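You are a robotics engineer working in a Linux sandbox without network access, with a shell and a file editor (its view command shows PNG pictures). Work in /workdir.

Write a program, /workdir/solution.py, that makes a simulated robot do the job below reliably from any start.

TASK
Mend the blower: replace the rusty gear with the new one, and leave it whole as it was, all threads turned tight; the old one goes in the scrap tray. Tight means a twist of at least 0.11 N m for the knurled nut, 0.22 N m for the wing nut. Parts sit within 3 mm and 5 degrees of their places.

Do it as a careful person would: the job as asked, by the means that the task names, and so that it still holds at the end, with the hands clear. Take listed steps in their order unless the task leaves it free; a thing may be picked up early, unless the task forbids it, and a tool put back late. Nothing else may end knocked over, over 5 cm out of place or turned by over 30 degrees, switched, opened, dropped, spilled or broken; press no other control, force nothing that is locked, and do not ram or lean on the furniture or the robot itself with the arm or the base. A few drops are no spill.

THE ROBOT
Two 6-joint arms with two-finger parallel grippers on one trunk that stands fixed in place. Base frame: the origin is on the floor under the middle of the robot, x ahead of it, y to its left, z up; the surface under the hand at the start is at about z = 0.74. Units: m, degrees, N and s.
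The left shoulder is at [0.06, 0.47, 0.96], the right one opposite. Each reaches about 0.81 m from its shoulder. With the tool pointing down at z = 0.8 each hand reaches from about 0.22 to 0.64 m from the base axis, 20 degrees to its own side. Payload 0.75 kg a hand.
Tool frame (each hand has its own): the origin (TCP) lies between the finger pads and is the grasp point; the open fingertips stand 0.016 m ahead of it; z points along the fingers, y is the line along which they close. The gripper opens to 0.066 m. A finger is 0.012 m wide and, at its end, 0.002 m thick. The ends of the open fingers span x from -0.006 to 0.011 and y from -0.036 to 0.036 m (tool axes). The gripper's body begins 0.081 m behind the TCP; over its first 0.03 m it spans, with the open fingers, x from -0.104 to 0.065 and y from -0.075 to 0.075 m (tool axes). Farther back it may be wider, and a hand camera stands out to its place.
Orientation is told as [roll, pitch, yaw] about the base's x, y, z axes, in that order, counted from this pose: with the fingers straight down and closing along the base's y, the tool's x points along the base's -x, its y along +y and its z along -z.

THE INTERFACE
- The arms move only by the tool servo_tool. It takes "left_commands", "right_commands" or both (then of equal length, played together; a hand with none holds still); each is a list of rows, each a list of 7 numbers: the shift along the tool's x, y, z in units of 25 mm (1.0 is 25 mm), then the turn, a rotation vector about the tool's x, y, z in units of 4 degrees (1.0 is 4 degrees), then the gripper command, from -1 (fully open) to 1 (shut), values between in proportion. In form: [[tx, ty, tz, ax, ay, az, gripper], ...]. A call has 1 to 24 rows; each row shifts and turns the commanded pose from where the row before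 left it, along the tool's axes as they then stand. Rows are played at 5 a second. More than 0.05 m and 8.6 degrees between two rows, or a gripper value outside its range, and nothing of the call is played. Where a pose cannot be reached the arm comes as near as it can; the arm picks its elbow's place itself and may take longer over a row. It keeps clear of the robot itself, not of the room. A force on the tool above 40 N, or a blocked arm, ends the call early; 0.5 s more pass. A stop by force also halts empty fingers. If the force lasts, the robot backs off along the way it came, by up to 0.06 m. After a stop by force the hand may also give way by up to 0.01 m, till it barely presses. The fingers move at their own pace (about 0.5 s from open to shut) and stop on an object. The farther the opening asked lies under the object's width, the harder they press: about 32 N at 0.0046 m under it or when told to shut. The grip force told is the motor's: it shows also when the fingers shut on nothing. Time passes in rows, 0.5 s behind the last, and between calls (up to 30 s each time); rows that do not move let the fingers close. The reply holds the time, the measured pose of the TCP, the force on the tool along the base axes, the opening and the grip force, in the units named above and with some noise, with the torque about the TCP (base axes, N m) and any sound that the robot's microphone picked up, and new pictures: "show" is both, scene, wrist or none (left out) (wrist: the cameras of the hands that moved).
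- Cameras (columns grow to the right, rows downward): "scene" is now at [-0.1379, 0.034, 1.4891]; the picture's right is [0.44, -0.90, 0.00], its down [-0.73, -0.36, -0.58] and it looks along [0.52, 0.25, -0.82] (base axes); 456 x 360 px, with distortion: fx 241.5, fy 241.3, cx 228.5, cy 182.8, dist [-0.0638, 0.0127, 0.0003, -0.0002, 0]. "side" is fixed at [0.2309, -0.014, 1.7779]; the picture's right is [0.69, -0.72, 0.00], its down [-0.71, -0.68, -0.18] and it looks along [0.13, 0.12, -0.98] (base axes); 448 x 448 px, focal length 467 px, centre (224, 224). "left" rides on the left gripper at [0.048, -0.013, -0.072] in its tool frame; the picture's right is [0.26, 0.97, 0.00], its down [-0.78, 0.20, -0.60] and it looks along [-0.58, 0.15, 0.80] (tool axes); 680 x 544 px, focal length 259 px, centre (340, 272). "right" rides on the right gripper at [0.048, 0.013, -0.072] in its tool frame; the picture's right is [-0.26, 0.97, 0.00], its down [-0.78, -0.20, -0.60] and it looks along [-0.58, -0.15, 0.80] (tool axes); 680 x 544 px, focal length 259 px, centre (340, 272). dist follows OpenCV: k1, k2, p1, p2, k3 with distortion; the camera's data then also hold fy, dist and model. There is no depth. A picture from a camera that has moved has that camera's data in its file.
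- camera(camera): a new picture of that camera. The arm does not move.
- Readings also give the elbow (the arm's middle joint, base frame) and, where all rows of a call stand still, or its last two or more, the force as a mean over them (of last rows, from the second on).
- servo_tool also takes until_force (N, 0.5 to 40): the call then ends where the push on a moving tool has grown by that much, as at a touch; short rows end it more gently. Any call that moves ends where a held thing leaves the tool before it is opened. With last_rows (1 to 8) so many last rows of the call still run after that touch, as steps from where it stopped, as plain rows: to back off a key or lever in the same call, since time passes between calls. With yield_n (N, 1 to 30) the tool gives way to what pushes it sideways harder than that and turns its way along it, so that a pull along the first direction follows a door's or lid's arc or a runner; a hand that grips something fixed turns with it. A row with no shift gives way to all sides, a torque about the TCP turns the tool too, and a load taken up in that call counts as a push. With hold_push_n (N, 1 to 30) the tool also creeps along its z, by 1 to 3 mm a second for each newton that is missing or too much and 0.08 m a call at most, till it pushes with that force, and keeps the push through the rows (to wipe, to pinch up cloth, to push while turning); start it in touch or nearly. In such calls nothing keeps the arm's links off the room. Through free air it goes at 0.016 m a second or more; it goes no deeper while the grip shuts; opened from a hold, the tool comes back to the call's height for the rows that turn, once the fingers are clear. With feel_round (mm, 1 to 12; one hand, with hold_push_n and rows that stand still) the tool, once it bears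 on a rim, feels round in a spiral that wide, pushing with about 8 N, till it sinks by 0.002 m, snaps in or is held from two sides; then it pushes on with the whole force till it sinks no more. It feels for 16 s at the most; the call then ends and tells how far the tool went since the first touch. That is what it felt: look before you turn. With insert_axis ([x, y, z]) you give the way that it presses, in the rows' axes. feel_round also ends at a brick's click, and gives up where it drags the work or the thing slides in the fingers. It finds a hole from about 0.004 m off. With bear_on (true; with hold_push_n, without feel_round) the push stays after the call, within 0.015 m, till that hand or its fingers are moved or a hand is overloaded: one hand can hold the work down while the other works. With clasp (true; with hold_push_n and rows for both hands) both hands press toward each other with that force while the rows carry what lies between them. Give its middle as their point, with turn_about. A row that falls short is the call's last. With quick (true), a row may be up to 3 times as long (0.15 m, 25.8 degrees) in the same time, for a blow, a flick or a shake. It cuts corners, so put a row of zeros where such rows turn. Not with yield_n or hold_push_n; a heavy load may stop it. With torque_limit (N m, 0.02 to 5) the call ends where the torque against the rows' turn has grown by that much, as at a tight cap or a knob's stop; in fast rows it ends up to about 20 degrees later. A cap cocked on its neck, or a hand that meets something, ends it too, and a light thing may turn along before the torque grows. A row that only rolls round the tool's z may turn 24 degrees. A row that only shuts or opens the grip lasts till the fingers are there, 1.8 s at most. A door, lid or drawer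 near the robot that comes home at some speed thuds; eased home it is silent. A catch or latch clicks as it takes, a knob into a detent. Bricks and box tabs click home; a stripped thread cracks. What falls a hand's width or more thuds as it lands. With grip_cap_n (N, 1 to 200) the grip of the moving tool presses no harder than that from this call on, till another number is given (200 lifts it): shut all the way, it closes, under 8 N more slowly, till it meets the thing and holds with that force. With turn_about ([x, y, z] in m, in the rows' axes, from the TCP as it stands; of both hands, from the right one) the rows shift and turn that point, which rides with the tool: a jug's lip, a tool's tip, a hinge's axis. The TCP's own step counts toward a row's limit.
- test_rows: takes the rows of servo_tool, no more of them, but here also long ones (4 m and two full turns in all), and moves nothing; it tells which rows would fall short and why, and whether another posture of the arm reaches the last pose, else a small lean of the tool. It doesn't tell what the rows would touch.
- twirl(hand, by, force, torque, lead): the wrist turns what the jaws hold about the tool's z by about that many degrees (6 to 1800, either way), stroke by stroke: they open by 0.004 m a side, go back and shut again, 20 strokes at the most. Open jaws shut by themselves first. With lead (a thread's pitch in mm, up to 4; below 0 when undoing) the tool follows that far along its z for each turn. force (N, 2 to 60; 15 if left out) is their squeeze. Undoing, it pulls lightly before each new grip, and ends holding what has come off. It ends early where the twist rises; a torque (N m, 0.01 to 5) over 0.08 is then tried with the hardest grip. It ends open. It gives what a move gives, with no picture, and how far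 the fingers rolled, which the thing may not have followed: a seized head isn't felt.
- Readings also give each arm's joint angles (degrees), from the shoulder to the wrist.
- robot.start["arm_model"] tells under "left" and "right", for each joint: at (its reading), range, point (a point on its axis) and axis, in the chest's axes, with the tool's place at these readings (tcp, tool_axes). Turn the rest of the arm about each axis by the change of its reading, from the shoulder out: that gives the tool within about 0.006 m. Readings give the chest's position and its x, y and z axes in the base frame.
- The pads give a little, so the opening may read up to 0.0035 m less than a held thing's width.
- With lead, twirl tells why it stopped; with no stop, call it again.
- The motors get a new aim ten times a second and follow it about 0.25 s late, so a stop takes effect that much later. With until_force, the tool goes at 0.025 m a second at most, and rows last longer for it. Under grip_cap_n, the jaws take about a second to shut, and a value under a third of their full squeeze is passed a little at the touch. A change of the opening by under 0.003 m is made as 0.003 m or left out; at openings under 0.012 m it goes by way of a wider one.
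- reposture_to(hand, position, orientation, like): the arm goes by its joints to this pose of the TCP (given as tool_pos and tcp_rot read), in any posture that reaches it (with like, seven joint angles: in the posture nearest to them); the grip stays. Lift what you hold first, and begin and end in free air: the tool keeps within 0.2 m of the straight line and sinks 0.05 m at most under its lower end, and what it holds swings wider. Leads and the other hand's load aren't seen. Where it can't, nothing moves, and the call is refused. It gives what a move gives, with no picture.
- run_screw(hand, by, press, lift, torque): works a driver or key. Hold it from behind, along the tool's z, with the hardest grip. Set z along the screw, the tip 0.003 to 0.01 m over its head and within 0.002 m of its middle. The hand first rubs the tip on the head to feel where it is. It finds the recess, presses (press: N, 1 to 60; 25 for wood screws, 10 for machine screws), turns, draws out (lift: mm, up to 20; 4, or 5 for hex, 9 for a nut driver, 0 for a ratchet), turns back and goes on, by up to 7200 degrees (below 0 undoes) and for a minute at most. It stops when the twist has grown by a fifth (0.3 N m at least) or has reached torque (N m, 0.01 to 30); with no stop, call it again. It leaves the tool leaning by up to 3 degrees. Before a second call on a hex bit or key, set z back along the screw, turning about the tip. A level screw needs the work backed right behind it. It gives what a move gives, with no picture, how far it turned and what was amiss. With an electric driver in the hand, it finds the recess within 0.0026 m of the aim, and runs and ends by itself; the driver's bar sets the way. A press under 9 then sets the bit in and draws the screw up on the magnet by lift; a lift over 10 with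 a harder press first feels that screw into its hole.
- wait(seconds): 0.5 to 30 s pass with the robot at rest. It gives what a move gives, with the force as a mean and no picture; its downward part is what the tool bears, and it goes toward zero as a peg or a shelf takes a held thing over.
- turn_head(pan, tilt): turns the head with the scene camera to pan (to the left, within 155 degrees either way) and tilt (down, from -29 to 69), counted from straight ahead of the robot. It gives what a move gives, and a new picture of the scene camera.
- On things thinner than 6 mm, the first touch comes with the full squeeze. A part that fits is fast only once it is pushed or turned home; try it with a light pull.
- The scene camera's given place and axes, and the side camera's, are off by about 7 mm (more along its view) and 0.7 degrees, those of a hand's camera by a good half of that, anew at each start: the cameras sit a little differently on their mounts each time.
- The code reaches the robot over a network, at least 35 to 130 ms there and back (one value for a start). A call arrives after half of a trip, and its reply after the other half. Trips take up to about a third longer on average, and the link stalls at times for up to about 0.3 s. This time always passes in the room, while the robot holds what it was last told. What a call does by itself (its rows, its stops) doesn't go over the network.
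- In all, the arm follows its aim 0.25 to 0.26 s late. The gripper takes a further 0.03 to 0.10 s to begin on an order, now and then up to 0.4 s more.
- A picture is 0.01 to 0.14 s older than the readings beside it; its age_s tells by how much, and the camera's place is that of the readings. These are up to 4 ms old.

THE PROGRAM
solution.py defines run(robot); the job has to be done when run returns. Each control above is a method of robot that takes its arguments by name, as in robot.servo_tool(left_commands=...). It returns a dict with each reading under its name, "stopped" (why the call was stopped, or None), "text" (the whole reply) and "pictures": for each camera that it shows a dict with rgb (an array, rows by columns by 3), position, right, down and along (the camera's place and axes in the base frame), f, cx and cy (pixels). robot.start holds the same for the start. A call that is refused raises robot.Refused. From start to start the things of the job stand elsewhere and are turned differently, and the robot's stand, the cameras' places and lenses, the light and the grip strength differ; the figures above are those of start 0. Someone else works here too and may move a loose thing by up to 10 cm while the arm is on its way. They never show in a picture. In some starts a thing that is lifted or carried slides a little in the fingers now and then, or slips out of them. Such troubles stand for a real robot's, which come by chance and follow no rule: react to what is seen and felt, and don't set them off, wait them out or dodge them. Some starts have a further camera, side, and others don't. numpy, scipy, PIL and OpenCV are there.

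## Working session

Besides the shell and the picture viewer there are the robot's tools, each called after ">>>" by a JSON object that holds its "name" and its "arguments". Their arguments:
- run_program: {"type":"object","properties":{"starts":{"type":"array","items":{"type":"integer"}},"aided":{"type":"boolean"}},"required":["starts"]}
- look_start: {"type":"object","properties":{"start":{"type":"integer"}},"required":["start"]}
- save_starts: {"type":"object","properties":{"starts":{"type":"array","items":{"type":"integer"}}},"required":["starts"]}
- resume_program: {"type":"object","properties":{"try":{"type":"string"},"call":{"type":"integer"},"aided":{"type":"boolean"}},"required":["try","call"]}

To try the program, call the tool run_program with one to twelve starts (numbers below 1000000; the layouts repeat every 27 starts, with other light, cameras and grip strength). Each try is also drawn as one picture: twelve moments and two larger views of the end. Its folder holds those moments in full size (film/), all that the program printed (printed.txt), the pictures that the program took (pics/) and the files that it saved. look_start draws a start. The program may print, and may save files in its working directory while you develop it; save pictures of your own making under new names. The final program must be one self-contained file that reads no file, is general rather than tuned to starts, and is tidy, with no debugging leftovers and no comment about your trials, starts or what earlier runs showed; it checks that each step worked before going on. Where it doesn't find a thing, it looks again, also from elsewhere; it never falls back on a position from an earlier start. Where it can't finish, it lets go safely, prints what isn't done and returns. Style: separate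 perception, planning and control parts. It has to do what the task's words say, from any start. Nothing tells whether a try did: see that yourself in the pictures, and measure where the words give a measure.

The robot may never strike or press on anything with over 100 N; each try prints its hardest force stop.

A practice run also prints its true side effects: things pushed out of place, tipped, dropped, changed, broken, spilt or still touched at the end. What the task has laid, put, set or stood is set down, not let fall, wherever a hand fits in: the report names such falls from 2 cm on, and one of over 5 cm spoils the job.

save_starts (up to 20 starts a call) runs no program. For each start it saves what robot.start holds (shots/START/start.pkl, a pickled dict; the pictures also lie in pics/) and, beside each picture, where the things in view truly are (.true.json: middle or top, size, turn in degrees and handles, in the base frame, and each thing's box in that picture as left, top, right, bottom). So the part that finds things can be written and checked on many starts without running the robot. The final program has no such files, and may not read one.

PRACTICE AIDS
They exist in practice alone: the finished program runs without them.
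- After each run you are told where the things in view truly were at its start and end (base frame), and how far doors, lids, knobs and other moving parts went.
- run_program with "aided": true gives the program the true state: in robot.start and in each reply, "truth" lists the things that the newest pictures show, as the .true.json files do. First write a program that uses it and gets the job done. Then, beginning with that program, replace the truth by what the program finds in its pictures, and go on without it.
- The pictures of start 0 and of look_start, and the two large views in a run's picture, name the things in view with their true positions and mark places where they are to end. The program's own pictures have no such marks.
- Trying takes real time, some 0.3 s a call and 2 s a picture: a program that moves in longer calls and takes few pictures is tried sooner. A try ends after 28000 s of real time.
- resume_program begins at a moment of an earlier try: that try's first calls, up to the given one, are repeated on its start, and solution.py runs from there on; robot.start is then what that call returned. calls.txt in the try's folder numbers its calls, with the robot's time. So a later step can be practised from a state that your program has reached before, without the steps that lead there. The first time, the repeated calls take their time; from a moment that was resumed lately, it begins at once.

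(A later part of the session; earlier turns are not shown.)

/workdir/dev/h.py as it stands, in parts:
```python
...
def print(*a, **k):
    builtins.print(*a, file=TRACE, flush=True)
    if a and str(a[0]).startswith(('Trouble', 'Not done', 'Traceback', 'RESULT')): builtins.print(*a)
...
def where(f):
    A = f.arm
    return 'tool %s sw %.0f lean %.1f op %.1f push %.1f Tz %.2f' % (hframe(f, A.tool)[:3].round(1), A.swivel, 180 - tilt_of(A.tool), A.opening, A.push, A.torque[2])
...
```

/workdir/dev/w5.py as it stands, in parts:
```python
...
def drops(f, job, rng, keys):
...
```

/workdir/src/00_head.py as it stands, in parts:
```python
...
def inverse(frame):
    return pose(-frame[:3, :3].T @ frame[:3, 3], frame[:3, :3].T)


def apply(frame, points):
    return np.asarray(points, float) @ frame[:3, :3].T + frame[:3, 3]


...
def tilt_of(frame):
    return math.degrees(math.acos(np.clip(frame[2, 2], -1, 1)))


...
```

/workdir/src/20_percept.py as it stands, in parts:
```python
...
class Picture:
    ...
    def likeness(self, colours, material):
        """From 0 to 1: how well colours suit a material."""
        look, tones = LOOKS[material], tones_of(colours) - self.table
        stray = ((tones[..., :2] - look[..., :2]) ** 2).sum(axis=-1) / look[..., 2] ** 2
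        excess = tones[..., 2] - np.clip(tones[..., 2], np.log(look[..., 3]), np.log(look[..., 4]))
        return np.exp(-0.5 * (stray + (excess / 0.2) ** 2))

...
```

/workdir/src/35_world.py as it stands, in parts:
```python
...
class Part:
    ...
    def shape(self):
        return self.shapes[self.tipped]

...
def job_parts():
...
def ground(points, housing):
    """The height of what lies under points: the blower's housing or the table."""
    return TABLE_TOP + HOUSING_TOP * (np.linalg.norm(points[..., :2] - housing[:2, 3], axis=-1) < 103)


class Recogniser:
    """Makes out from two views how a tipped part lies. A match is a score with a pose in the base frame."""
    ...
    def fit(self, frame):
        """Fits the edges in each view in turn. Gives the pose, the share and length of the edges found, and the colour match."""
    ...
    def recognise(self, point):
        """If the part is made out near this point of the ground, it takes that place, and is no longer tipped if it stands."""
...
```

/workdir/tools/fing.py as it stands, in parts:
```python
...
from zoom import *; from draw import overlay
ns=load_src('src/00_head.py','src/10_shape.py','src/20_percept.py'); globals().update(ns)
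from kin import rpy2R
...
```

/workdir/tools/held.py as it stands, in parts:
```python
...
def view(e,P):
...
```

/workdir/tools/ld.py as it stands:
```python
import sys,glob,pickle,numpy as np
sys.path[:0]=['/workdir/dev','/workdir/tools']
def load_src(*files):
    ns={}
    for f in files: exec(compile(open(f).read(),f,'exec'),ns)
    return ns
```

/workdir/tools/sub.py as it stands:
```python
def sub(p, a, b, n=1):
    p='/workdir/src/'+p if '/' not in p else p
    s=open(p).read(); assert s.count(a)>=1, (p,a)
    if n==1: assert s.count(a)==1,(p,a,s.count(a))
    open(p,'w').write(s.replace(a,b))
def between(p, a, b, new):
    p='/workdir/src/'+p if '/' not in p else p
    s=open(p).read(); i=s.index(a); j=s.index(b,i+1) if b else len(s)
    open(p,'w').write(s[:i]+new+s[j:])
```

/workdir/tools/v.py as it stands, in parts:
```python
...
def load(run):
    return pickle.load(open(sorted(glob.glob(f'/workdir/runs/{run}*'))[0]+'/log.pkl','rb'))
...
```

>>> {"name": "run_program", "arguments": {"starts": [0,1,2,3], "aided": true}}

```text
start 0: the program ran to its end; ended at 412 s after 251 calls; force stops 0; side effects: none; picture: runs/056_start0/film.png
truly, at the start (base frame, m): blower housing middle [0.465, 0.196, 0.81], turned -62.0 degrees; new gear middle [0.31, 0.41, 0.757], turned -65.0 degrees; crank wheel middle [0.437, 0.249, 0.836], turned -62.0 degrees; gear bridge middle [0.452, 0.221, 0.83], turned -62.0 degrees; crank middle [0.404, 0.231, 0.886], turned -152.0 degrees; knurled nut middle [0.437, 0.249, 0.879], turned -62.0 degrees; wing nut middle [0.416, 0.29, 0.846], turned -62.0 degrees; wing nut middle [0.489, 0.152, 0.846], turned -62.0 degrees; rusty gear middle [0.456, 0.213, 0.808], turned -62.0 degrees; tray top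 [0.334, -0.068, 0.744], turned -80.0 degrees; scrap tray middle [0.334, -0.068, 0.754], turned -80.0 degrees
truly, at the end (base frame, m): blower housing middle [0.465, 0.196, 0.81], turned -62.0 degrees; new gear middle [0.31, 0.41, 0.757], turned -65.0 degrees; crank wheel middle [0.437, 0.249, 0.836], turned -62.0 degrees; gear bridge middle [0.452, 0.221, 0.83], turned -62.0 degrees; crank middle [0.437, 0.499, 0.769], turned 179.0 degrees; knurled nut middle [0.538, 0.331, 0.748], turned -119.0 degrees; wing nut middle [0.416, 0.29, 0.846], turned -62.0 degrees; wing nut middle [0.489, 0.152, 0.846], turned -62.0 degrees; rusty gear middle [0.456, 0.213, 0.808], turned -62.0 degrees; tray top [0.334, -0.068, 0.744], turned -80.0 degrees; blower leaflet middle [0.746, 0.129, 0.873], turned -88.0 degrees; scrap tray middle [0.334, -0.068, 0.754], turned -80.0 degrees
 it was.
Trouble: the knurled nut is not where it was.
RESULT knurl False pinches 4  t 119 true: off [-1.  9. -2.] tilt 0
Trouble: the crank slipped out of the fingers.
RESULT crank True pinches 1  t 96 true: off [-2.  8. -0.] tilt 0
Traceback (most recent call last):
  File "solution.py", line 2378, in run
    try: body(robot)
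         ~~~~^^^^^^^
  File "solution.py", line 2436, in run
    drops(f, job, rng, ('knurl', 'crank', 'inner', 'outer', 'bridge', 'wheel', 'rusty', 'new'))
    ~~~~~^^^^^^^^^^^^^^^^^^^^^^^^^^^^^^^^^^^^^^^^^^^^^^^^^^^^^^^^^^^^^^^^^^^^^^^^^^^^^^^^^^^^^^
  File "solution.py", line 2422, in drops
    if not job.attempt(get): print('RESULT', key, 'not got'); return
           ~~~~~~~~~~~^^^^^
  File "solution.py", line 2390, in attempt
    return _attempt(job, step)
  File "solution.py", line 2231, in attempt
    step()
    ~~~~^^
  File "solution.py", line 2416, in get
    f.unscrew(part) if part.tight else f.take_off(part)
    ~~~~~~~~~^^^^^^
  File "solution.py", line 2289, in new
    t = time.process_time(); r = old(self, *a, **k)
                                 ~~~^^^^^^^^^^^^^^^
  File "solution.py", line 2088, in unscrew
    self.come_to_nut(nut)
    ~~~~~~~~~~~~~~~~^^^^^
  File "solution.py", line 2033, in come_to_nut
    self.sight_nut(nut)
    ~~~~~~~~~~~~~~^^^^^
  File "solution.py", line 2022, in sight_nut
    if not view.sight(nut, (0.5, 0.5, 1.0), (0.5, 0.5, 5), turns=turns):
           ~~~~~~~~~~^^^^^^^^^^^^^^^^^^^^^^^^^^^^^^^^^^^^^^^^^^^^^^^^^^
  File "solution.py", line 964, in sight
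    return self.best_fit(part, self.guesses(part, reach, turns), shift, angle)
                               ~~~~~~~~~~~~^^^^^^^^^^^^^^^^^^^^
  File "solution.py", line 959, in guesses
    matched = self.match(part, frames, lattice(reach, max(1.0, max(reach) / 16)) @ guesses[0][:3, :3].T)[1]
              ~~~~~~~~~~^^^^^^^^^^^^^^^^^^^^^^^^^^^^^^^^^^^^^^^^^^^^^^^^^^^^^^^^^^^^^^^^^^^^^^^^^^^^^^^^
  File "solution.py", line 937, in match
    return best_match(self.picture, [(part.shape, np.eye(4))], self.around(part), frames, shifts)
                                                               ~~~~~~~~~~~^^^^^^
  File "solution.py", line 887, in around
    resting = [(part.shape, self.carrier(part) @ part.place) for part in self.parts
                ^^^^^^^^^^
  File "solution.py", line 807, in shape
    return self.shapes[self.tipped]
           ~~~~~~~~~~~^^^^^^^^^^^^^
TypeError: list indices must be integers or slices, not numpy.bool

start 1: the program ran to its end; ended at 172 s after 110 calls; force stops 0; side effects: none; picture: runs/056_start1/film.png
truly, at the start (base frame, m): blower housing middle [0.413, 0.098, 0.81], turned -98.0 degrees; new gear middle [0.458, 0.306, 0.757], turned 156.0 degrees; crank wheel middle [0.421, 0.157, 0.836], turned -98.0 degrees; gear bridge middle [0.417, 0.125, 0.83], turned -98.0 degrees; crank middle [0.383, 0.162, 0.886], turned 172.0 degrees; knurled nut middle [0.421, 0.157, 0.879], turned -98.0 degrees; wing nut middle [0.428, 0.203, 0.846], turned -98.0 degrees; wing nut middle [0.405, 0.048, 0.846], turned -98.0 degrees; rusty gear middle [0.415, 0.117, 0.808], turned -98.0 degrees; tray top [0.433, -0.192, 0.744], turned -66.0 degrees; scrap tray middle [0.433, -0.192, 0.754], turned -66.0 degrees
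truly, at the end (base frame, m): blower housing middle [0.413, 0.098, 0.81], turned -98.0 degrees; new gear middle [0.458, 0.306, 0.757], turned 156.0 degrees; crank wheel middle [0.421, 0.157, 0.836], turned -98.0 degrees; gear bridge middle [0.417, 0.125, 0.83], turned -98.0 degrees; crank middle [0.382, 0.163, 0.884], turned 172.0 degrees; knurled nut middle [0.426, 0.364, 0.748], turned 101.0 degrees; wing nut middle [0.428, 0.202, 0.846], turned -98.0 degrees; wing nut middle [0.405, 0.048, 0.846], turned -98.0 degrees; rusty gear middle [0.415, 0.117, 0.808], turned -98.0 degrees; tray top [0.433, -0.192, 0.744], turned -66.0 degrees; blower leaflet middle [0.731, 0.069, 0.873], turned -106.0 degrees; scrap tray middle [0.433, -0.192, 0.754], turned -66.0 degrees
Trouble: the knurled nut slipped out of the fingers.
RESULT knurl True pinches 0  t 26 true: off [-10.  -2.  -2.] tilt 0
Traceback (most recent call last):
  File "solution.py", line 2378, in run
    try: body(robot)
         ~~~~^^^^^^^
  File "solution.py", line 2436, in run
    drops(f, job, rng, ('knurl', 'crank', 'inner', 'outer', 'bridge', 'wheel', 'rusty', 'new'))
    ~~~~~^^^^^^^^^^^^^^^^^^^^^^^^^^^^^^^^^^^^^^^^^^^^^^^^^^^^^^^^^^^^^^^^^^^^^^^^^^^^^^^^^^^^^^
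  File "solution.py", line 2422, in drops
    if not job.attempt(get): print('RESULT', key, 'not got'); return
           ~~~~~~~~~~~^^^^^
  File "solution.py", line 2390, in attempt
    return _attempt(job, step)
  File "solution.py", line 2231, in attempt
    step()
    ~~~~^^
  File "solution.py", line 2416, in get
    f.unscrew(part) if part.tight else f.take_off(part)
                                       ~~~~~~~~~~^^^^^^
  File "solution.py", line 1839, in take_off
    self.grasp(part)
    ~~~~~~~~~~^^^^^^
  File "solution.py", line 2289, in new
    t = time.process_time(); r = old(self, *a, **k)
                                 ~~~^^^^^^^^^^^^^^^
  File "solution.py", line 1762, in grasp
    heading = choose_grip(self.arm, part, self.obstacles(part))
                                          ~~~~~~~~~~~~~~^^^^^^
  File "solution.py", line 1567, in obstacles
    return obstacle_points(self.arm.calibration, self.parts.values(), self.table, but)
  File "solution.py", line 1141, in obstacle_points
    bodies = [(HOUSING, calibration.housing)] + [(part.shape, part.frame(calibration)) for part in parts
                                                  ^^^^^^^^^^
  File "solution.py", line 807, in shape
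    return self.shapes[self.tipped]
           ~~~~~~~~~~~^^^^^^^^^^^^^
TypeError: list indices must be integers or slices, not numpy.bool

start 2: the program ran to its end; ended at 166 s after 103 calls; force stops 0; side effects: none; picture: runs/056_start2/film.png
truly, at the start (base frame, m): blower housing middle [0.433, 0.096, 0.81], turned -91.0 degrees; new gear middle [0.287, 0.276, 0.757], turned -43.0 degrees; crank wheel middle [0.433, 0.156, 0.836], turned -91.0 degrees; gear bridge middle [0.433, 0.124, 0.83], turned -91.0 degrees; crank middle [0.395, 0.156, 0.886], turned 179.0 degrees; knurled nut middle [0.433, 0.156, 0.879], turned -91.0 degrees; wing nut middle [0.434, 0.202, 0.846], turned -91.0 degrees; wing nut middle [0.432, 0.046, 0.846], turned -91.0 degrees; rusty gear middle [0.433, 0.115, 0.808], turned -91.0 degrees; tray top [0.359, -0.24, 0.744], turned -87.0 degrees; scrap tray middle [0.359, -0.24, 0.754], turned -87.0 degrees
truly, at the end (base frame, m): blower housing middle [0.433, 0.096, 0.81], turned -91.0 degrees; new gear middle [0.287, 0.276, 0.757], turned -43.0 degrees; crank wheel middle [0.433, 0.156, 0.836], turned -91.0 degrees; gear bridge middle [0.433, 0.124, 0.83], turned -91.0 degrees; crank middle [0.394, 0.157, 0.884], turned 179.0 degrees; knurled nut middle [0.384, 0.3, 0.748], turned 117.0 degrees; wing nut middle [0.434, 0.202, 0.846], turned -91.0 degrees; wing nut middle [0.432, 0.046, 0.846], turned -91.0 degrees; rusty gear middle [0.433, 0.115, 0.808], turned -91.0 degrees; tray top [0.359, -0.24, 0.744], turned -87.0 degrees; scrap tray middle [0.359, -0.24, 0.754], turned -87.0 degrees
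Trouble: the knurled nut slipped out of the fingers.
RESULT knurl True pinches 0  t 26 true: off [-2.  1. -1.] tilt 0
Traceback (most recent call last):
  File "solution.py", line 2378, in run
    try: body(robot)
         ~~~~^^^^^^^
  File "solution.py", line 2436, in run
    drops(f, job, rng, ('knurl', 'crank', 'inner', 'outer', 'bridge', 'wheel', 'rusty', 'new'))
    ~~~~~^^^^^^^^^^^^^^^^^^^^^^^^^^^^^^^^^^^^^^^^^^^^^^^^^^^^^^^^^^^^^^^^^^^^^^^^^^^^^^^^^^^^^^
  File "solution.py", line 2422, in drops
    if not job.attempt(get): print('RESULT', key, 'not got'); return
           ~~~~~~~~~~~^^^^^
  File "solution.py", line 2390, in attempt
    return _attempt(job, step)
  File "solution.py", line 2231, in attempt
    step()
    ~~~~^^
  File "solution.py", line 2416, in get
    f.unscrew(part) if part.tight else f.take_off(part)
                                       ~~~~~~~~~~^^^^^^
  File "solution.py", line 1839, in take_off
    self.grasp(part)
    ~~~~~~~~~~^^^^^^
  File "solution.py", line 2289, in new
    t = time.process_time(); r = old(self, *a, **k)
                                 ~~~^^^^^^^^^^^^^^^
  File "solution.py", line 1762, in grasp
    heading = choose_grip(self.arm, part, self.obstacles(part))
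                                          ~~~~~~~~~~~~~~^^^^^^
  File "solution.py", line 1567, in obstacles
    return obstacle_points(self.arm.calibration, self.parts.values(), self.table, but)
  File "solution.py", line 1141, in obstacle_points
    bodies = [(HOUSING, calibration.housing)] + [(part.shape, part.frame(calibration)) for part in parts
                                                  ^^^^^^^^^^
  File "solution.py", line 807, in shape
    return self.shapes[self.tipped]
           ~~~~~~~~~~~^^^^^^^^^^^^^
TypeError: list indices must be integers or slices, not numpy.bool

start 3: the program ran to its end; ended at 341 s after 189 calls; force stops 0; side effects: none; picture: runs/056_start3/film.png
truly, at the start (base frame, m): blower housing middle [0.407, 0.087, 0.81], turned -84.0 degrees; new gear middle [0.577, 0.101, 0.757], turned 12.0 degrees; crank wheel middle [0.401, 0.146, 0.836], turned -84.0 degrees; gear bridge middle [0.404, 0.115, 0.83], turned -84.0 degrees; crank middle [0.363, 0.142, 0.886], turned -174.0 degrees; knurled nut middle [0.401, 0.146, 0.879], turned -84.0 degrees; wing nut middle [0.396, 0.192, 0.846], turned -84.0 degrees; wing nut middle [0.412, 0.037, 0.846], turned -84.0 degrees; rusty gear middle [0.405, 0.106, 0.808], turned -84.0 degrees; tray top [0.363, -0.248, 0.744], turned -99.0 degrees; scrap tray middle [0.363, -0.248, 0.754], turned -99.0 degrees
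truly, at the end (base frame, m): blower housing middle [0.407, 0.087, 0.81], turned -84.0 degrees; new gear middle [0.577, 0.101, 0.757], turned 12.0 degrees; crank wheel middle [0.401, 0.146, 0.836], turned -84.0 degrees; gear bridge middle [0.404, 0.115, 0.83], turned -84.0 degrees; crank middle [0.416, 0.299, 0.769], turned -138.0 degrees; knurled nut middle [0.435, 0.231, 0.748], turned 120.0 degrees; wing nut middle [0.396, 0.192, 0.846], turned -84.0 degrees; wing nut middle [0.412, 0.037, 0.846], turned -84.0 degrees; rusty gear middle [0.405, 0.106, 0.808], turned -84.0 degrees; tray top [0.363, -0.248, 0.744], turned -99.0 degrees; scrap tray middle [0.363, -0.248, 0.754], turned -99.0 degrees; blower leaflet middle [0.798, 0.155, 0.873], turned -85.0 degrees
 it was.
Trouble: the knurled nut is not where it was.
RESULT knurl False pinches 4  t 127 true: off [-2.  3.  2.] tilt 0
Trouble: the crank slipped out of the fingers.
RESULT crank True pinches 0  t 24 true: off [-1.  2. -0.] tilt 0
Traceback (most recent call last):
  File "solution.py", line 2378, in run
    try: body(robot)
         ~~~~^^^^^^^
  File "solution.py", line 2436, in run
    drops(f, job, rng, ('knurl', 'crank', 'inner', 'outer', 'bridge', 'wheel', 'rusty', 'new'))
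    ~~~~~^^^^^^^^^^^^^^^^^^^^^^^^^^^^^^^^^^^^^^^^^^^^^^^^^^^^^^^^^^^^^^^^^^^^^^^^^^^^^^^^^^^^^^
  File "solution.py", line 2422, in drops
    if not job.attempt(get): print('RESULT', key, 'not got'); return
           ~~~~~~~~~~~^^^^^
  File "solution.py", line 2390, in attempt
    return _attempt(job, step)
  File "solution.py", line 2231, in attempt
    step()
    ~~~~^^
  File "solution.py", line 2416, in get
    f.unscrew(part) if part.tight else f.take_off(part)
    ~~~~~~~~~^^^^^^
  File "solution.py", line 2289, in new
    t = time.process_time(); r = old(self, *a, **k)
                                 ~~~^^^^^^^^^^^^^^^
  File "solution.py", line 2088, in unscrew
    self.come_to_nut(nut)
    ~~~~~~~~~~~~~~~~^^^^^
  File "solution.py", line 2033, in come_to_nut
    self.sight_nut(nut)
    ~~~~~~~~~~~~~~^^^^^
  File "solution.py", line 2022, in sight_nut
    if not view.sight(nut, (0.5, 0.5, 1.0), (0.5, 0.5, 5), turns=turns):
           ~~~~~~~~~~^^^^^^^^^^^^^^^^^^^^^^^^^^^^^^^^^^^^^^^^^^^^^^^^^^
  File "solution.py", line 964, in sight
    return self.best_fit(part, self.guesses(part, reach, turns), shift, angle)
                               ~~~~~~~~~~~~^^^^^^^^^^^^^^^^^^^^
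  File "solution.py", line 959, in guesses
    matched = self.match(part, frames, lattice(reach, max(1.0, max(reach) / 16)) @ guesses[0][:3, :3].T)[1]
              ~~~~~~~~~~^^^^^^^^^^^^^^^^^^^^^^^^^^^^^^^^^^^^^^^^^^^^^^^^^^^^^^^^^^^^^^^^^^^^^^^^^^^^^^^^
  File "solution.py", line 937, in match
    return best_match(self.picture, [(part.shape, np.eye(4))], self.around(part), frames, shifts)
                                                               ~~~~~~~~~~~^^^^^^
  File "solution.py", line 887, in around
    resting = [(part.shape, self.carrier(part) @ part.place) for part in self.parts
                ^^^^^^^^^^
  File "solution.py", line 807, in shape
    return self.shapes[self.tipped]
           ~~~~~~~~~~~^^^^^^^^^^^^^
TypeError: list indices must be integers or slices, not numpy.bool
```

```bash
cd /workdir; sed -i 's/return self.shapes\[self.tipped\]/return self.shapes[int(self.tipped)]/' src/35_world.py; for s in 0 3; do sed -n '/DROP knurl/,/RESULT knurl/p' runs/056_start$s/trace.txt | cut -c1-200 | head -48; echo; done;  sed -n '/DROP crank/,/RESULT crank/p' runs/056_start0/trace.txt | cut -c1-200
```

```text
DROP knurl
SAVED d_knurl call 100 t 148.0
SAVED t01 call 100 t 148.0
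 recover [call 100 t 148]
    grip 0.0 sq 24.6
Trouble: the knurled nut slipped out of the fingers.
 find_fallen knurled nut [call 102 t 150]
 find knurled nut [call 102 t 150]
   #15 search knurled nut True 0.81 [528.96 315.79] cpu 3.0
   #17 recognise knurled nut True sup 0.71 len 164 col 0.83 tilt 172 at [531. 316. 746.] true: off [ 0. 11.  2.] tilt 0 cpu 4
 pinch knurled nut [call 110 t 169]
   plan point [-0.  0.  9.] gap 45 lean 36 put 44 resid 106 q [ 4. 43. 96. 50. 45. 66.]
Trouble: row 6 steps farther than a row can; nothing moved.
SAVED t02 call 112 t 175.1
 recover [call 112 t 175]
 find_fallen knurled nut [call 113 t 176]
 find knurled nut [call 113 t 176]
   #18 search knurled nut True 0.80 [529.92 317.31] cpu 2.9
   #20 recognise knurled nut True sup 0.65 len 152 col 0.82 tilt 175 at [531. 317. 746.] true: off [ 0. 10.  2.] tilt 0 cpu 4
 pinch knurled nut [call 120 t 190]
   plan point [ 0. -0.  8.] gap 45 lean 36 put 44 resid 97 q [ 6. 58. 64. 28. 80. 50.]
   #21 knurled nut REJECTED sup 0.37 len 139 col 0.24 d [ 1.3 -1.5 -4.7] [ 0.  -0.1 -0. ] at [-67.6 119.3  19.1] yaw -125.5 tilt 174.8
Trouble: the knurled nut is not where it was.
SAVED t03 call 124 t 200.9
 recover [call 124 t 201]
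 find_fallen knurled nut [call 126 t 205]
 find knurled nut [call 126 t 205]
   #22 search knurled nut True 0.79 [529.88 316.75] cpu 3.2
   #24 recognise knurled nut True sup 0.72 len 162 col 0.83 tilt 168 at [531. 317. 744.] true: off [-0. 10.  4.] tilt 0 cpu 4
 pinch knurled nut [call 133 t 220]
   plan point [0. 0. 8.] gap 45 lean 45 put 40 resid 86 q [   3.   60.   62.   36.   85. -130.]
   #25 knurled nut REJECTED sup 0.11 len 50 col 0.16 d [ 0.9  0.9 -0.6] [-0.1  0.1  0. ] at [-65.3 117.6  13.5] yaw -91.7 tilt 168.2
Trouble: the knurled nut is not where it was.
SAVED t04 call 137 t 234.0
 recover [call 137 t 234]
 find_fallen knurled nut [call 139 t 238]
 find knurled nut [call 139 t 238]
   #26 search knurled nut True 0.79 [529.48 316.36] cpu 3.3
   #28 recognise knurled nut True sup 0.67 len 150 col 0.82 tilt 176 at [531. 316. 746.] true: off [ 0. 11.  2.] tilt 0 cpu 4
 pinch knurled nut [call 146 t 251]
   plan point [ 0. -0.  8.] gap 45 lean 36 put 48 resid 98 q [ 4. 49. 81. 38. 63. 59.]
   #29 knurled nut sup 0.41 len 161 col 0.44 d [ 2.  -1.3 -4.7] [-0.1 -0.1  0. ] at [-67.3 120.6  18.7] yaw 132.7 tilt 176.1
    lower True n=5 miss [ 0.6 -0.2  1.  -0. ] tool [-72.9 124.5  22.8] sw 60 lean 34.3 op 45.0 push 0.1 Tz 0.01
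   #30 knurled nut REJECTED sup 0.26 len 112 col 0.32 d [-0.4 -0.8  0.3] [-0.1 -0.4  0. ] at [-68.2 120.5  18.4] yaw 122.6 tilt 176.2
Trouble: the knurled nut is not where it was.
RESULT knurl False pinches 4  t 119 true: off [-1.  9. -2.] tilt 0

DROP knurl
SAVED d_knurl call 93 t 146.7
SAVED t01 call 93 t 146.7
 recover [call 93 t 147]
    grip 0.0 sq 24.1
Trouble: the knurled nut slipped out of the fingers.
 find_fallen knurled nut [call 95 t 149]
 find knurled nut [call 95 t 149]
   #15 search knurled nut True 0.67 [435.37 226.09] cpu 2.7
   #17 recognise knurled nut True sup 0.65 len 145 col 0.77 tilt 165 at [437. 228. 746.] true: off [-2.  3.  2.] tilt 0 cpu 4
 pinch knurled nut [call 103 t 168]
   plan point [0. 0. 8.] gap 45 lean 36 put 47 resid 81 q [19. 51. 77. 29. 77. 43.]
   #18 knurled nut REJECTED sup 0.30 len 115 col 0.14 d [ 2.1 -1.1 -4.7] [ 0.  -0.2  0. ] at [-120.4   41.5   19.6] yaw -69.9 tilt 165.5
Trouble: the knurled nut is not where it was.
SAVED t02 call 107 t 178.2
 recover [call 107 t 178]
 find_fallen knurled nut [call 109 t 182]
 find knurled nut [call 109 t 182]
   #19 search knurled nut True 0.75 [438.11 227.26] cpu 3.0
   #21 recognise knurled nut True sup 0.62 len 142 col 0.77 tilt 170 at [437. 228. 746.] true: off [-2.  3.  2.] tilt 0 cpu 4
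 pinch knurled nut [call 116 t 198]
   plan point [0. 0. 9.] gap 45 lean 45 put 40 resid 85 q [  17.   54.   75.   36.   82. -138.]
   #22 knurled nut REJECTED sup 0.21 len 86 col 0.29 d [ 0.3  0.8 -0.7] [-0.  0.  0.] at [-118.9   41.2   15.1] yaw -70.1 tilt 169.7
Trouble: the knurled nut is not where it was.
SAVED t03 call 120 t 211.5
 recover [call 120 t 212]
 find_fallen knurled nut [call 122 t 216]
 find knurled nut [call 122 t 216]
   #23 search knurled nut True 0.71 [435.52 227.66] cpu 3.3
   #25 recognise knurled nut True sup 0.59 len 135 col 0.78 tilt 166 at [437. 228. 747.] true: off [-2.  3.  1.] tilt 0 cpu 4
 pinch knurled nut [call 129 t 229]
   plan point [0. 0. 9.] gap 45 lean 36 put 43 resid 88 q [17. 43. 95. 43. 59. 52.]
   #26 knurled nut REJECTED sup 0.40 len 155 col 0.07 d [ 0.6 -0.7 -0.2] [0.1 0.1 0. ] at [-120.    41.4   15.4] yaw -42.2 tilt 166.4
Trouble: the knurled nut is not where it was.
SAVED t04 call 133 t 239.6
 recover [call 133 t 240]
 find_fallen knurled nut [call 135 t 244]
 find knurled nut [call 135 t 244]
   #27 search knurled nut True 0.68 [435.21 227.22] cpu 3.4
   #29 recognise knurled nut True sup 0.59 len 132 col 0.78 tilt 170 at [437. 228. 746.] true: off [-2.  3.  2.] tilt 0 cpu 4
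 pinch knurled nut [call 142 t 260]
   plan point [0. 0. 9.] gap 45 lean 45 put 39 resid 86 q [  14.   47.   90.   47.   68. -134.]
   #30 knurled nut REJECTED sup 0.27 len 109 col 0.30 d [ 1.   0.9 -0.8] [-0.2 -0.1 -0. ] at [-118.3   42.1   15.1] yaw -55.6 tilt 169.9
Trouble: the knurled nut is not where it was.
RESULT knurl False pinches 4  t 127 true: off [-2.  3.  2.] tilt 0

DROP crank
SAVED d_crank call 192 t 304.0
SAVED t06 call 192 t 304.0
 recover [call 192 t 304]
    grip 0.0 sq 25.1
Trouble: the crank slipped out of the fingers.
 find_fallen crank [call 194 t 306]
 find crank [call 194 t 306]
   #34 search crank True 0.64 [493.89 316.66] cpu 5.5
   #36 recognise crank True sup 0.66 len 354 col 0.81 tilt 84 at [492. 364. 755.] true: off [-2. 11. -0.] tilt 87 cpu 5
 pinch crank [call 201 t 324]
   plan point [78.  0. 42.] gap 38 lean 27 put 48 resid 9 q [-0. 43. 90. 18. 68. 38.]
   #37 crank sup 0.46 len 483 col 0.72 d [0.1 1.6 1. ] [1.7 0.2 0. ] at [-81.4  94.   18.1] yaw -161.0 tilt 86.0
    lower True n=5 miss [1.7 0.7 0.5 0. ] tool [-172.8  102.8   21.7] sw 39 lean 26.2 op 38.2 push -0.3 Tz -0.01
   #38 crank sup 0.39 len 533 col 0.64 d [0.6 0.9 0.6] [ 0.1  0.3 -0.9] at [-82.3  94.2  18.9] yaw -161.6 tilt 86.1
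    lower True n=2 miss [-0.9  0.   0.  -0.3] tool [-173.1  105.4   17.7] sw 39 lean 25.7 op 38.2 push 0.9 Tz -0.08
    settle True n=3 miss [-0.4  0.3  0.2 -0.1] tool [-173.1  104.8   17.5] sw 39 lean 25.9 op 38.2 push -1.0 Tz 0.07
    grip 22.0 sq 32.6
 park left [call 218 t 346]
   #39 crank (held) sup 0.50 len 655 col 0.68 d [ 0.4 -0.2 -0.2] [-0.3 -0.1 -0.2] at [-82.9  92.7 269. ] yaw -161.4 tilt 85.8
   #39 crank (held) sup 0.50 len 655 col 0.68 d [ 0.4 -0.2 -0.2] [-0.3 -0.1 -0.2] at [-82.9  92.7 269. ] yaw -161.4 tilt 85.8
 set_down [call 222 t 358]
   #41 crank (held) sup 0.44 len 580 col 0.76 d [-0.  -0.6 -0.5] [ 0.7 -0.2  0.9] at [-246.5  142.4   35.4] yaw -118.1 tilt 12.9
   #41 crank (held) sup 0.56 len 726 col 0.75 d [ 0.1  1.6 -0.2] [ 3.   0.  -0.3] at [-244.8  141.3   36.3] yaw -119.3 tilt 15.2
    lower False n=7 miss [-2.   0.2 -0.4  0.1] tool [-289.2   78.6   51.2] sw 145 lean 45.4 op 22.0 push 6.3 Tz -0.09
   letting go tilt 17 tool [-289.2   78.6   51.2] sw 145 lean 45.4 op 22.0 push 6.3 Tz -0.09 true: off [-4.  7. 31.] tilt 13
 find crank [call 234 t 375]
   #42 search crank True 0.78 [477.32 491.57] cpu 5.5
   #44 recognise crank True sup 0.83 len 474 col 0.79 tilt 0 at [439. 491. 769.] true: off [-2.  8. -0.] tilt 0 cpu 5
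RESULT crank True pinches 1  t 96 true: off [-2.  8. -0.] tilt 0
```

```bash
cd /workdir; python tools/v.py 056_start0 16:knurl 17:knurl 21:knurl 25:knurl sc=400 m=25; cp out/a.png out/b.png; python tools/v.py 056_start0 16:knurl 17:knurl 21:knurl 25:knurl raw sc=400 m=25; cp out/a.png out/c.png; python tools/v.py 056_start3 16:knurl 17:knurl 18:knurl 22:knurl raw sc=400 m=25; python -c "
import cv2,numpy as np
I=[cv2.imread('out/%s.png'%k) for k in 'bca']; w=max(i.shape[1] for i in I)
cv2.imwrite('out/a.png',np.vstack([np.pad(i,((0,0),(0,w-i.shape[1]),(0,0))) for i in I]))"
```

```text
(no output)
```

View /workdir/out/a.png

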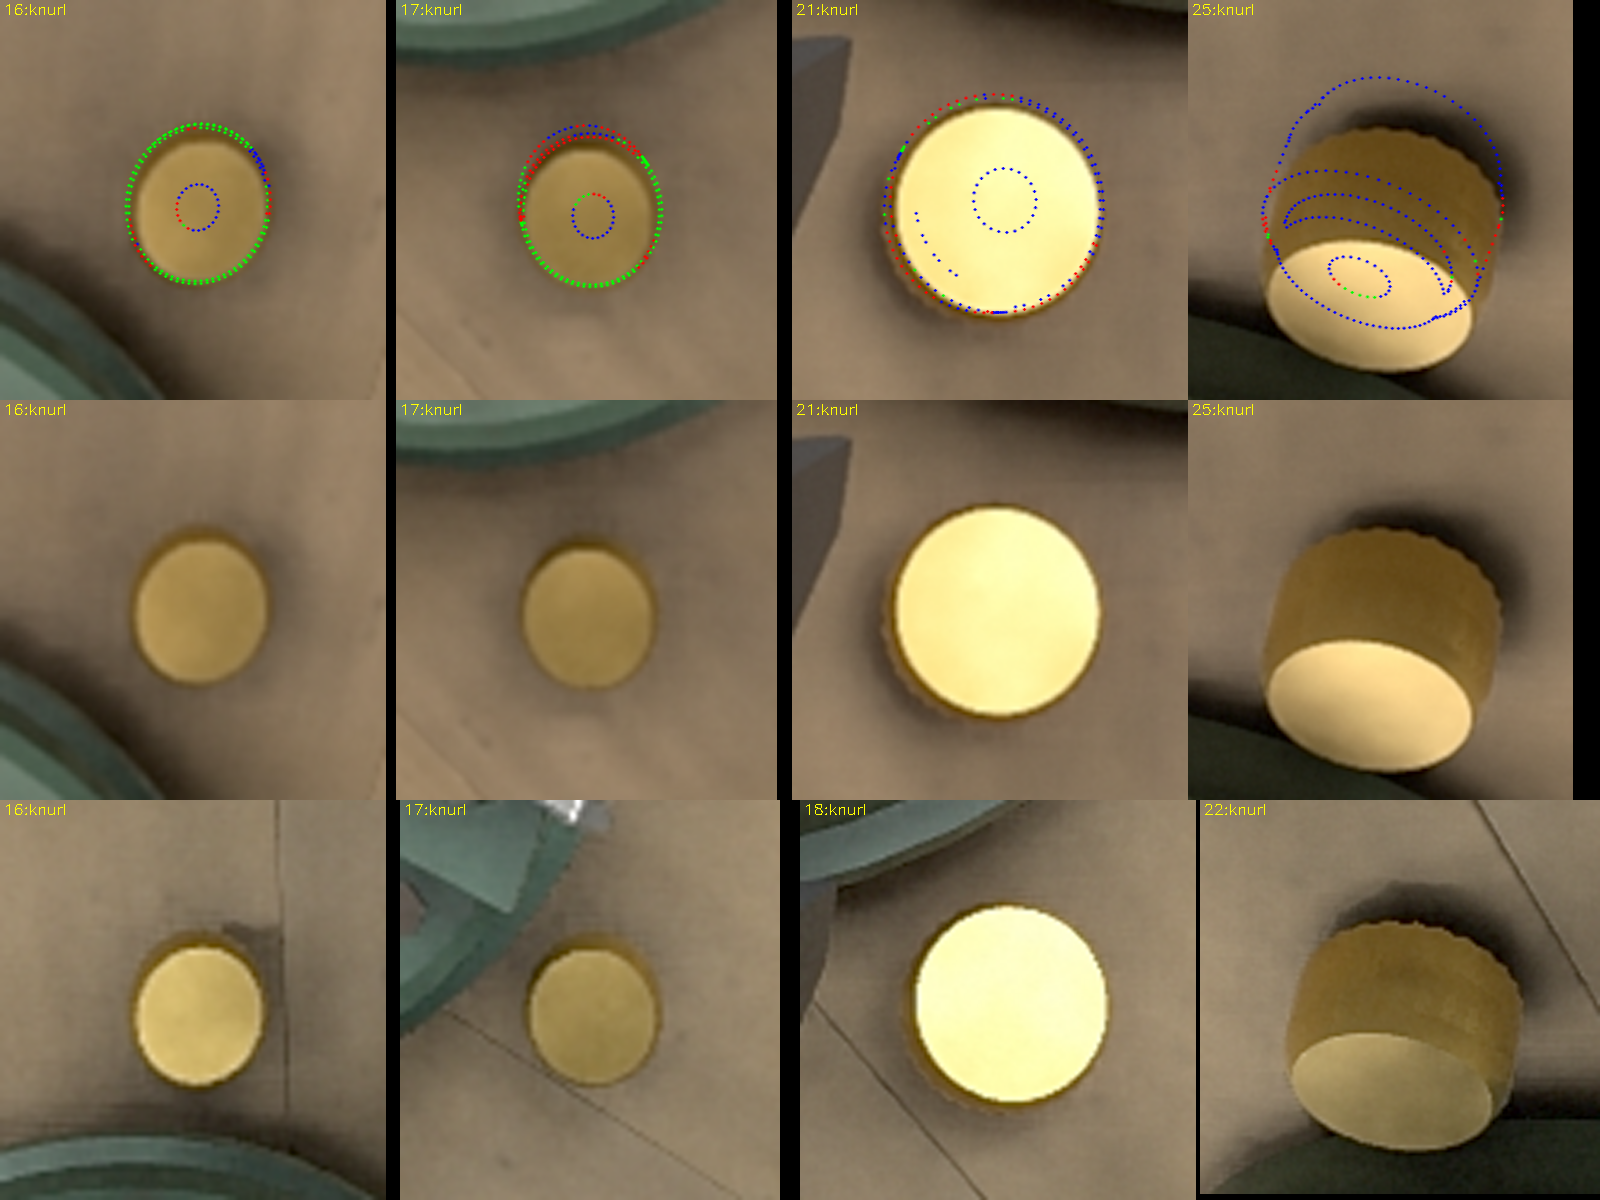

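```bash
cd /workdir; cat > /tmp/e.py <<'E'
from sub import *
sub('20_percept.py', '''        """From 0 to 1: how well colours suit a material."""''', '''        """From 0 to 1: how well colours suit a material. The hue of overexposed ones tells little."""''')
sub('20_percept.py', '''        excess = tones[..., 2]''', '''        stray = stray / np.where(colours.max(axis=-1) > 245, 9, 1)
        excess = tones[..., 2]''')
E
PYTHONPATH=tools python /tmp/e.py
cat > tools/rec4.py <<'E'
import sys,time; sys.path.insert(0,'/workdir/tools')
from held import *
PP=[job_parts(),job_parts()]
def hyps(es,key,c):
    V=[view(e,P) for e,P in zip(es,PP)]; part=PP[0][key]
    for P in PP: P[key].place=None
    part.tipped=True; pt=np.array(c,float); pt[2]=ground(pt,inverse(es[0]['base'])@es[0]['housing'])
    R=Recogniser(V,part); out=[]; fit=R.fit
    R.fit=lambda f:(out.append(fit(f)),out[-1])[1]
    ok=R.recognise(pt); part.tipped=False
    return ok,out,part
def show(ok,out,part,top=4):
    for f,s,l,c in sorted(out,key=lambda f:-f[1]*f[2]**.5*f[3])[:top]: print('    tilt %3.0f z %4.1f s %.2f l %3d c %.2f key %.2f'%(tilt_of(f),apply(f,part.shape.corners)[:,2].min()-740,s,l,c,s*l**.5*c))
if __name__=='__main__':
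  for run,i in [('056_start0',17),('056_start0',20),('056_start3',17),('056_start3',21)]:
    L=load(run); e=L[i]; c=apply(inverse(e['base'])@e['parts']['knurl'],PP[0]['knurl'].middle)
    print(run,i); show(*hyps(L[i-1:i+1],'knurl',c),6)
  D=pickle.load(open('out/drops.pkl','rb'))
  for n in (28,45,57,72,80):
    d=D[n]; print(n,d['truth'][0][2]); show(*hyps(d['views'][-2:],'knurl',np.array(d['truth'][0][0])*1000))
E
python tools/rec4.py
```

```text
056_start0 17
    tilt 172 z -4.8 s 0.70 l 162 c 0.83 key 7.34
    tilt 167 z -4.7 s 0.66 l 151 c 0.83 key 6.74
    tilt   5 z -2.3 s 0.74 l 109 c 0.83 key 6.44
    tilt   5 z -2.8 s 0.73 l 106 c 0.83 key 6.23
    tilt 133 z -7.3 s 0.58 l 134 c 0.82 key 5.49
    tilt 122 z -6.6 s 0.46 l  92 c 0.82 key 3.60
056_start0 20
    tilt 166 z -4.7 s 0.63 l 134 c 0.82 key 6.00
    tilt 174 z -4.5 s 0.61 l 144 c 0.82 key 5.97
    tilt   6 z -1.6 s 0.68 l 103 c 0.84 key 5.77
    tilt  12 z -5.4 s 0.69 l  85 c 0.83 key 5.23
    tilt  43 z -9.8 s 0.59 l  80 c 0.82 key 4.32
    tilt 129 z -5.2 s 0.46 l 103 c 0.81 key 3.82
056_start3 17
    tilt 167 z -4.3 s 0.64 l 141 c 0.78 key 5.92
    tilt 174 z -3.9 s 0.58 l 134 c 0.78 key 5.27
    tilt   6 z -2.3 s 0.61 l  89 c 0.78 key 4.53
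    tilt  15 z -5.2 s 0.62 l  72 c 0.78 key 4.13
    tilt 137 z -7.9 s 0.50 l 113 c 0.76 key 4.05
    tilt  50 z -8.0 s 0.49 l  67 c 0.76 key 3.07
056_start3 21
    tilt 170 z -5.1 s 0.62 l 146 c 0.77 key 5.79
    tilt 157 z -7.4 s 0.54 l 136 c 0.76 key 4.85
    tilt   9 z -4.7 s 0.66 l  74 c 0.78 key 4.46
    tilt   5 z -1.9 s 0.58 l  85 c 0.79 key 4.26
    tilt 129 z -9.8 s 0.51 l 113 c 0.75 key 4.06
    tilt  53 z -8.3 s 0.57 l  75 c 0.78 key 3.85
28 0
    tilt   1 z  0.9 s 0.70 l 136 c 0.84 key 6.89
    tilt   2 z -0.0 s 0.68 l 133 c 0.83 key 6.57
    tilt 167 z -2.0 s 0.58 l 168 c 0.83 key 6.19
    tilt 177 z  0.0 s 0.53 l 141 c 0.83 key 5.20
45 0
    tilt   1 z 50.5 s 0.79 l 172 c 0.71 key 7.31
    tilt 167 z 48.3 s 0.63 l 205 c 0.70 key 6.33
    tilt 169 z 48.7 s 0.60 l 195 c 0.70 key 5.88
    tilt   6 z 50.2 s 0.64 l 135 c 0.71 key 5.25
57 180
    tilt 176 z  0.7 s 0.89 l 223 c 0.82 key 10.92
    tilt   7 z  0.7 s 0.83 l 146 c 0.79 key 7.96
    tilt 154 z -2.1 s 0.62 l 193 c 0.80 key 6.88
    tilt 124 z -4.2 s 0.62 l 164 c 0.78 key 6.25
72 180
    tilt 174 z  0.2 s 0.73 l 226 c 0.83 key 9.00
    tilt 174 z  0.1 s 0.71 l 221 c 0.83 key 8.80
    tilt  12 z -0.7 s 0.64 l 124 c 0.78 key 5.57
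    tilt 127 z -4.3 s 0.51 l 168 c 0.77 key 5.16
80 180
    tilt 178 z 48.6 s 0.76 l 210 c 0.37 key 4.13
    tilt 177 z 48.4 s 0.76 l 209 c 0.38 key 4.12
    tilt  18 z 46.1 s 0.70 l 125 c 0.36 key 2.82
    tilt  12 z 47.0 s 0.60 l 104 c 0.35 key 2.13
```

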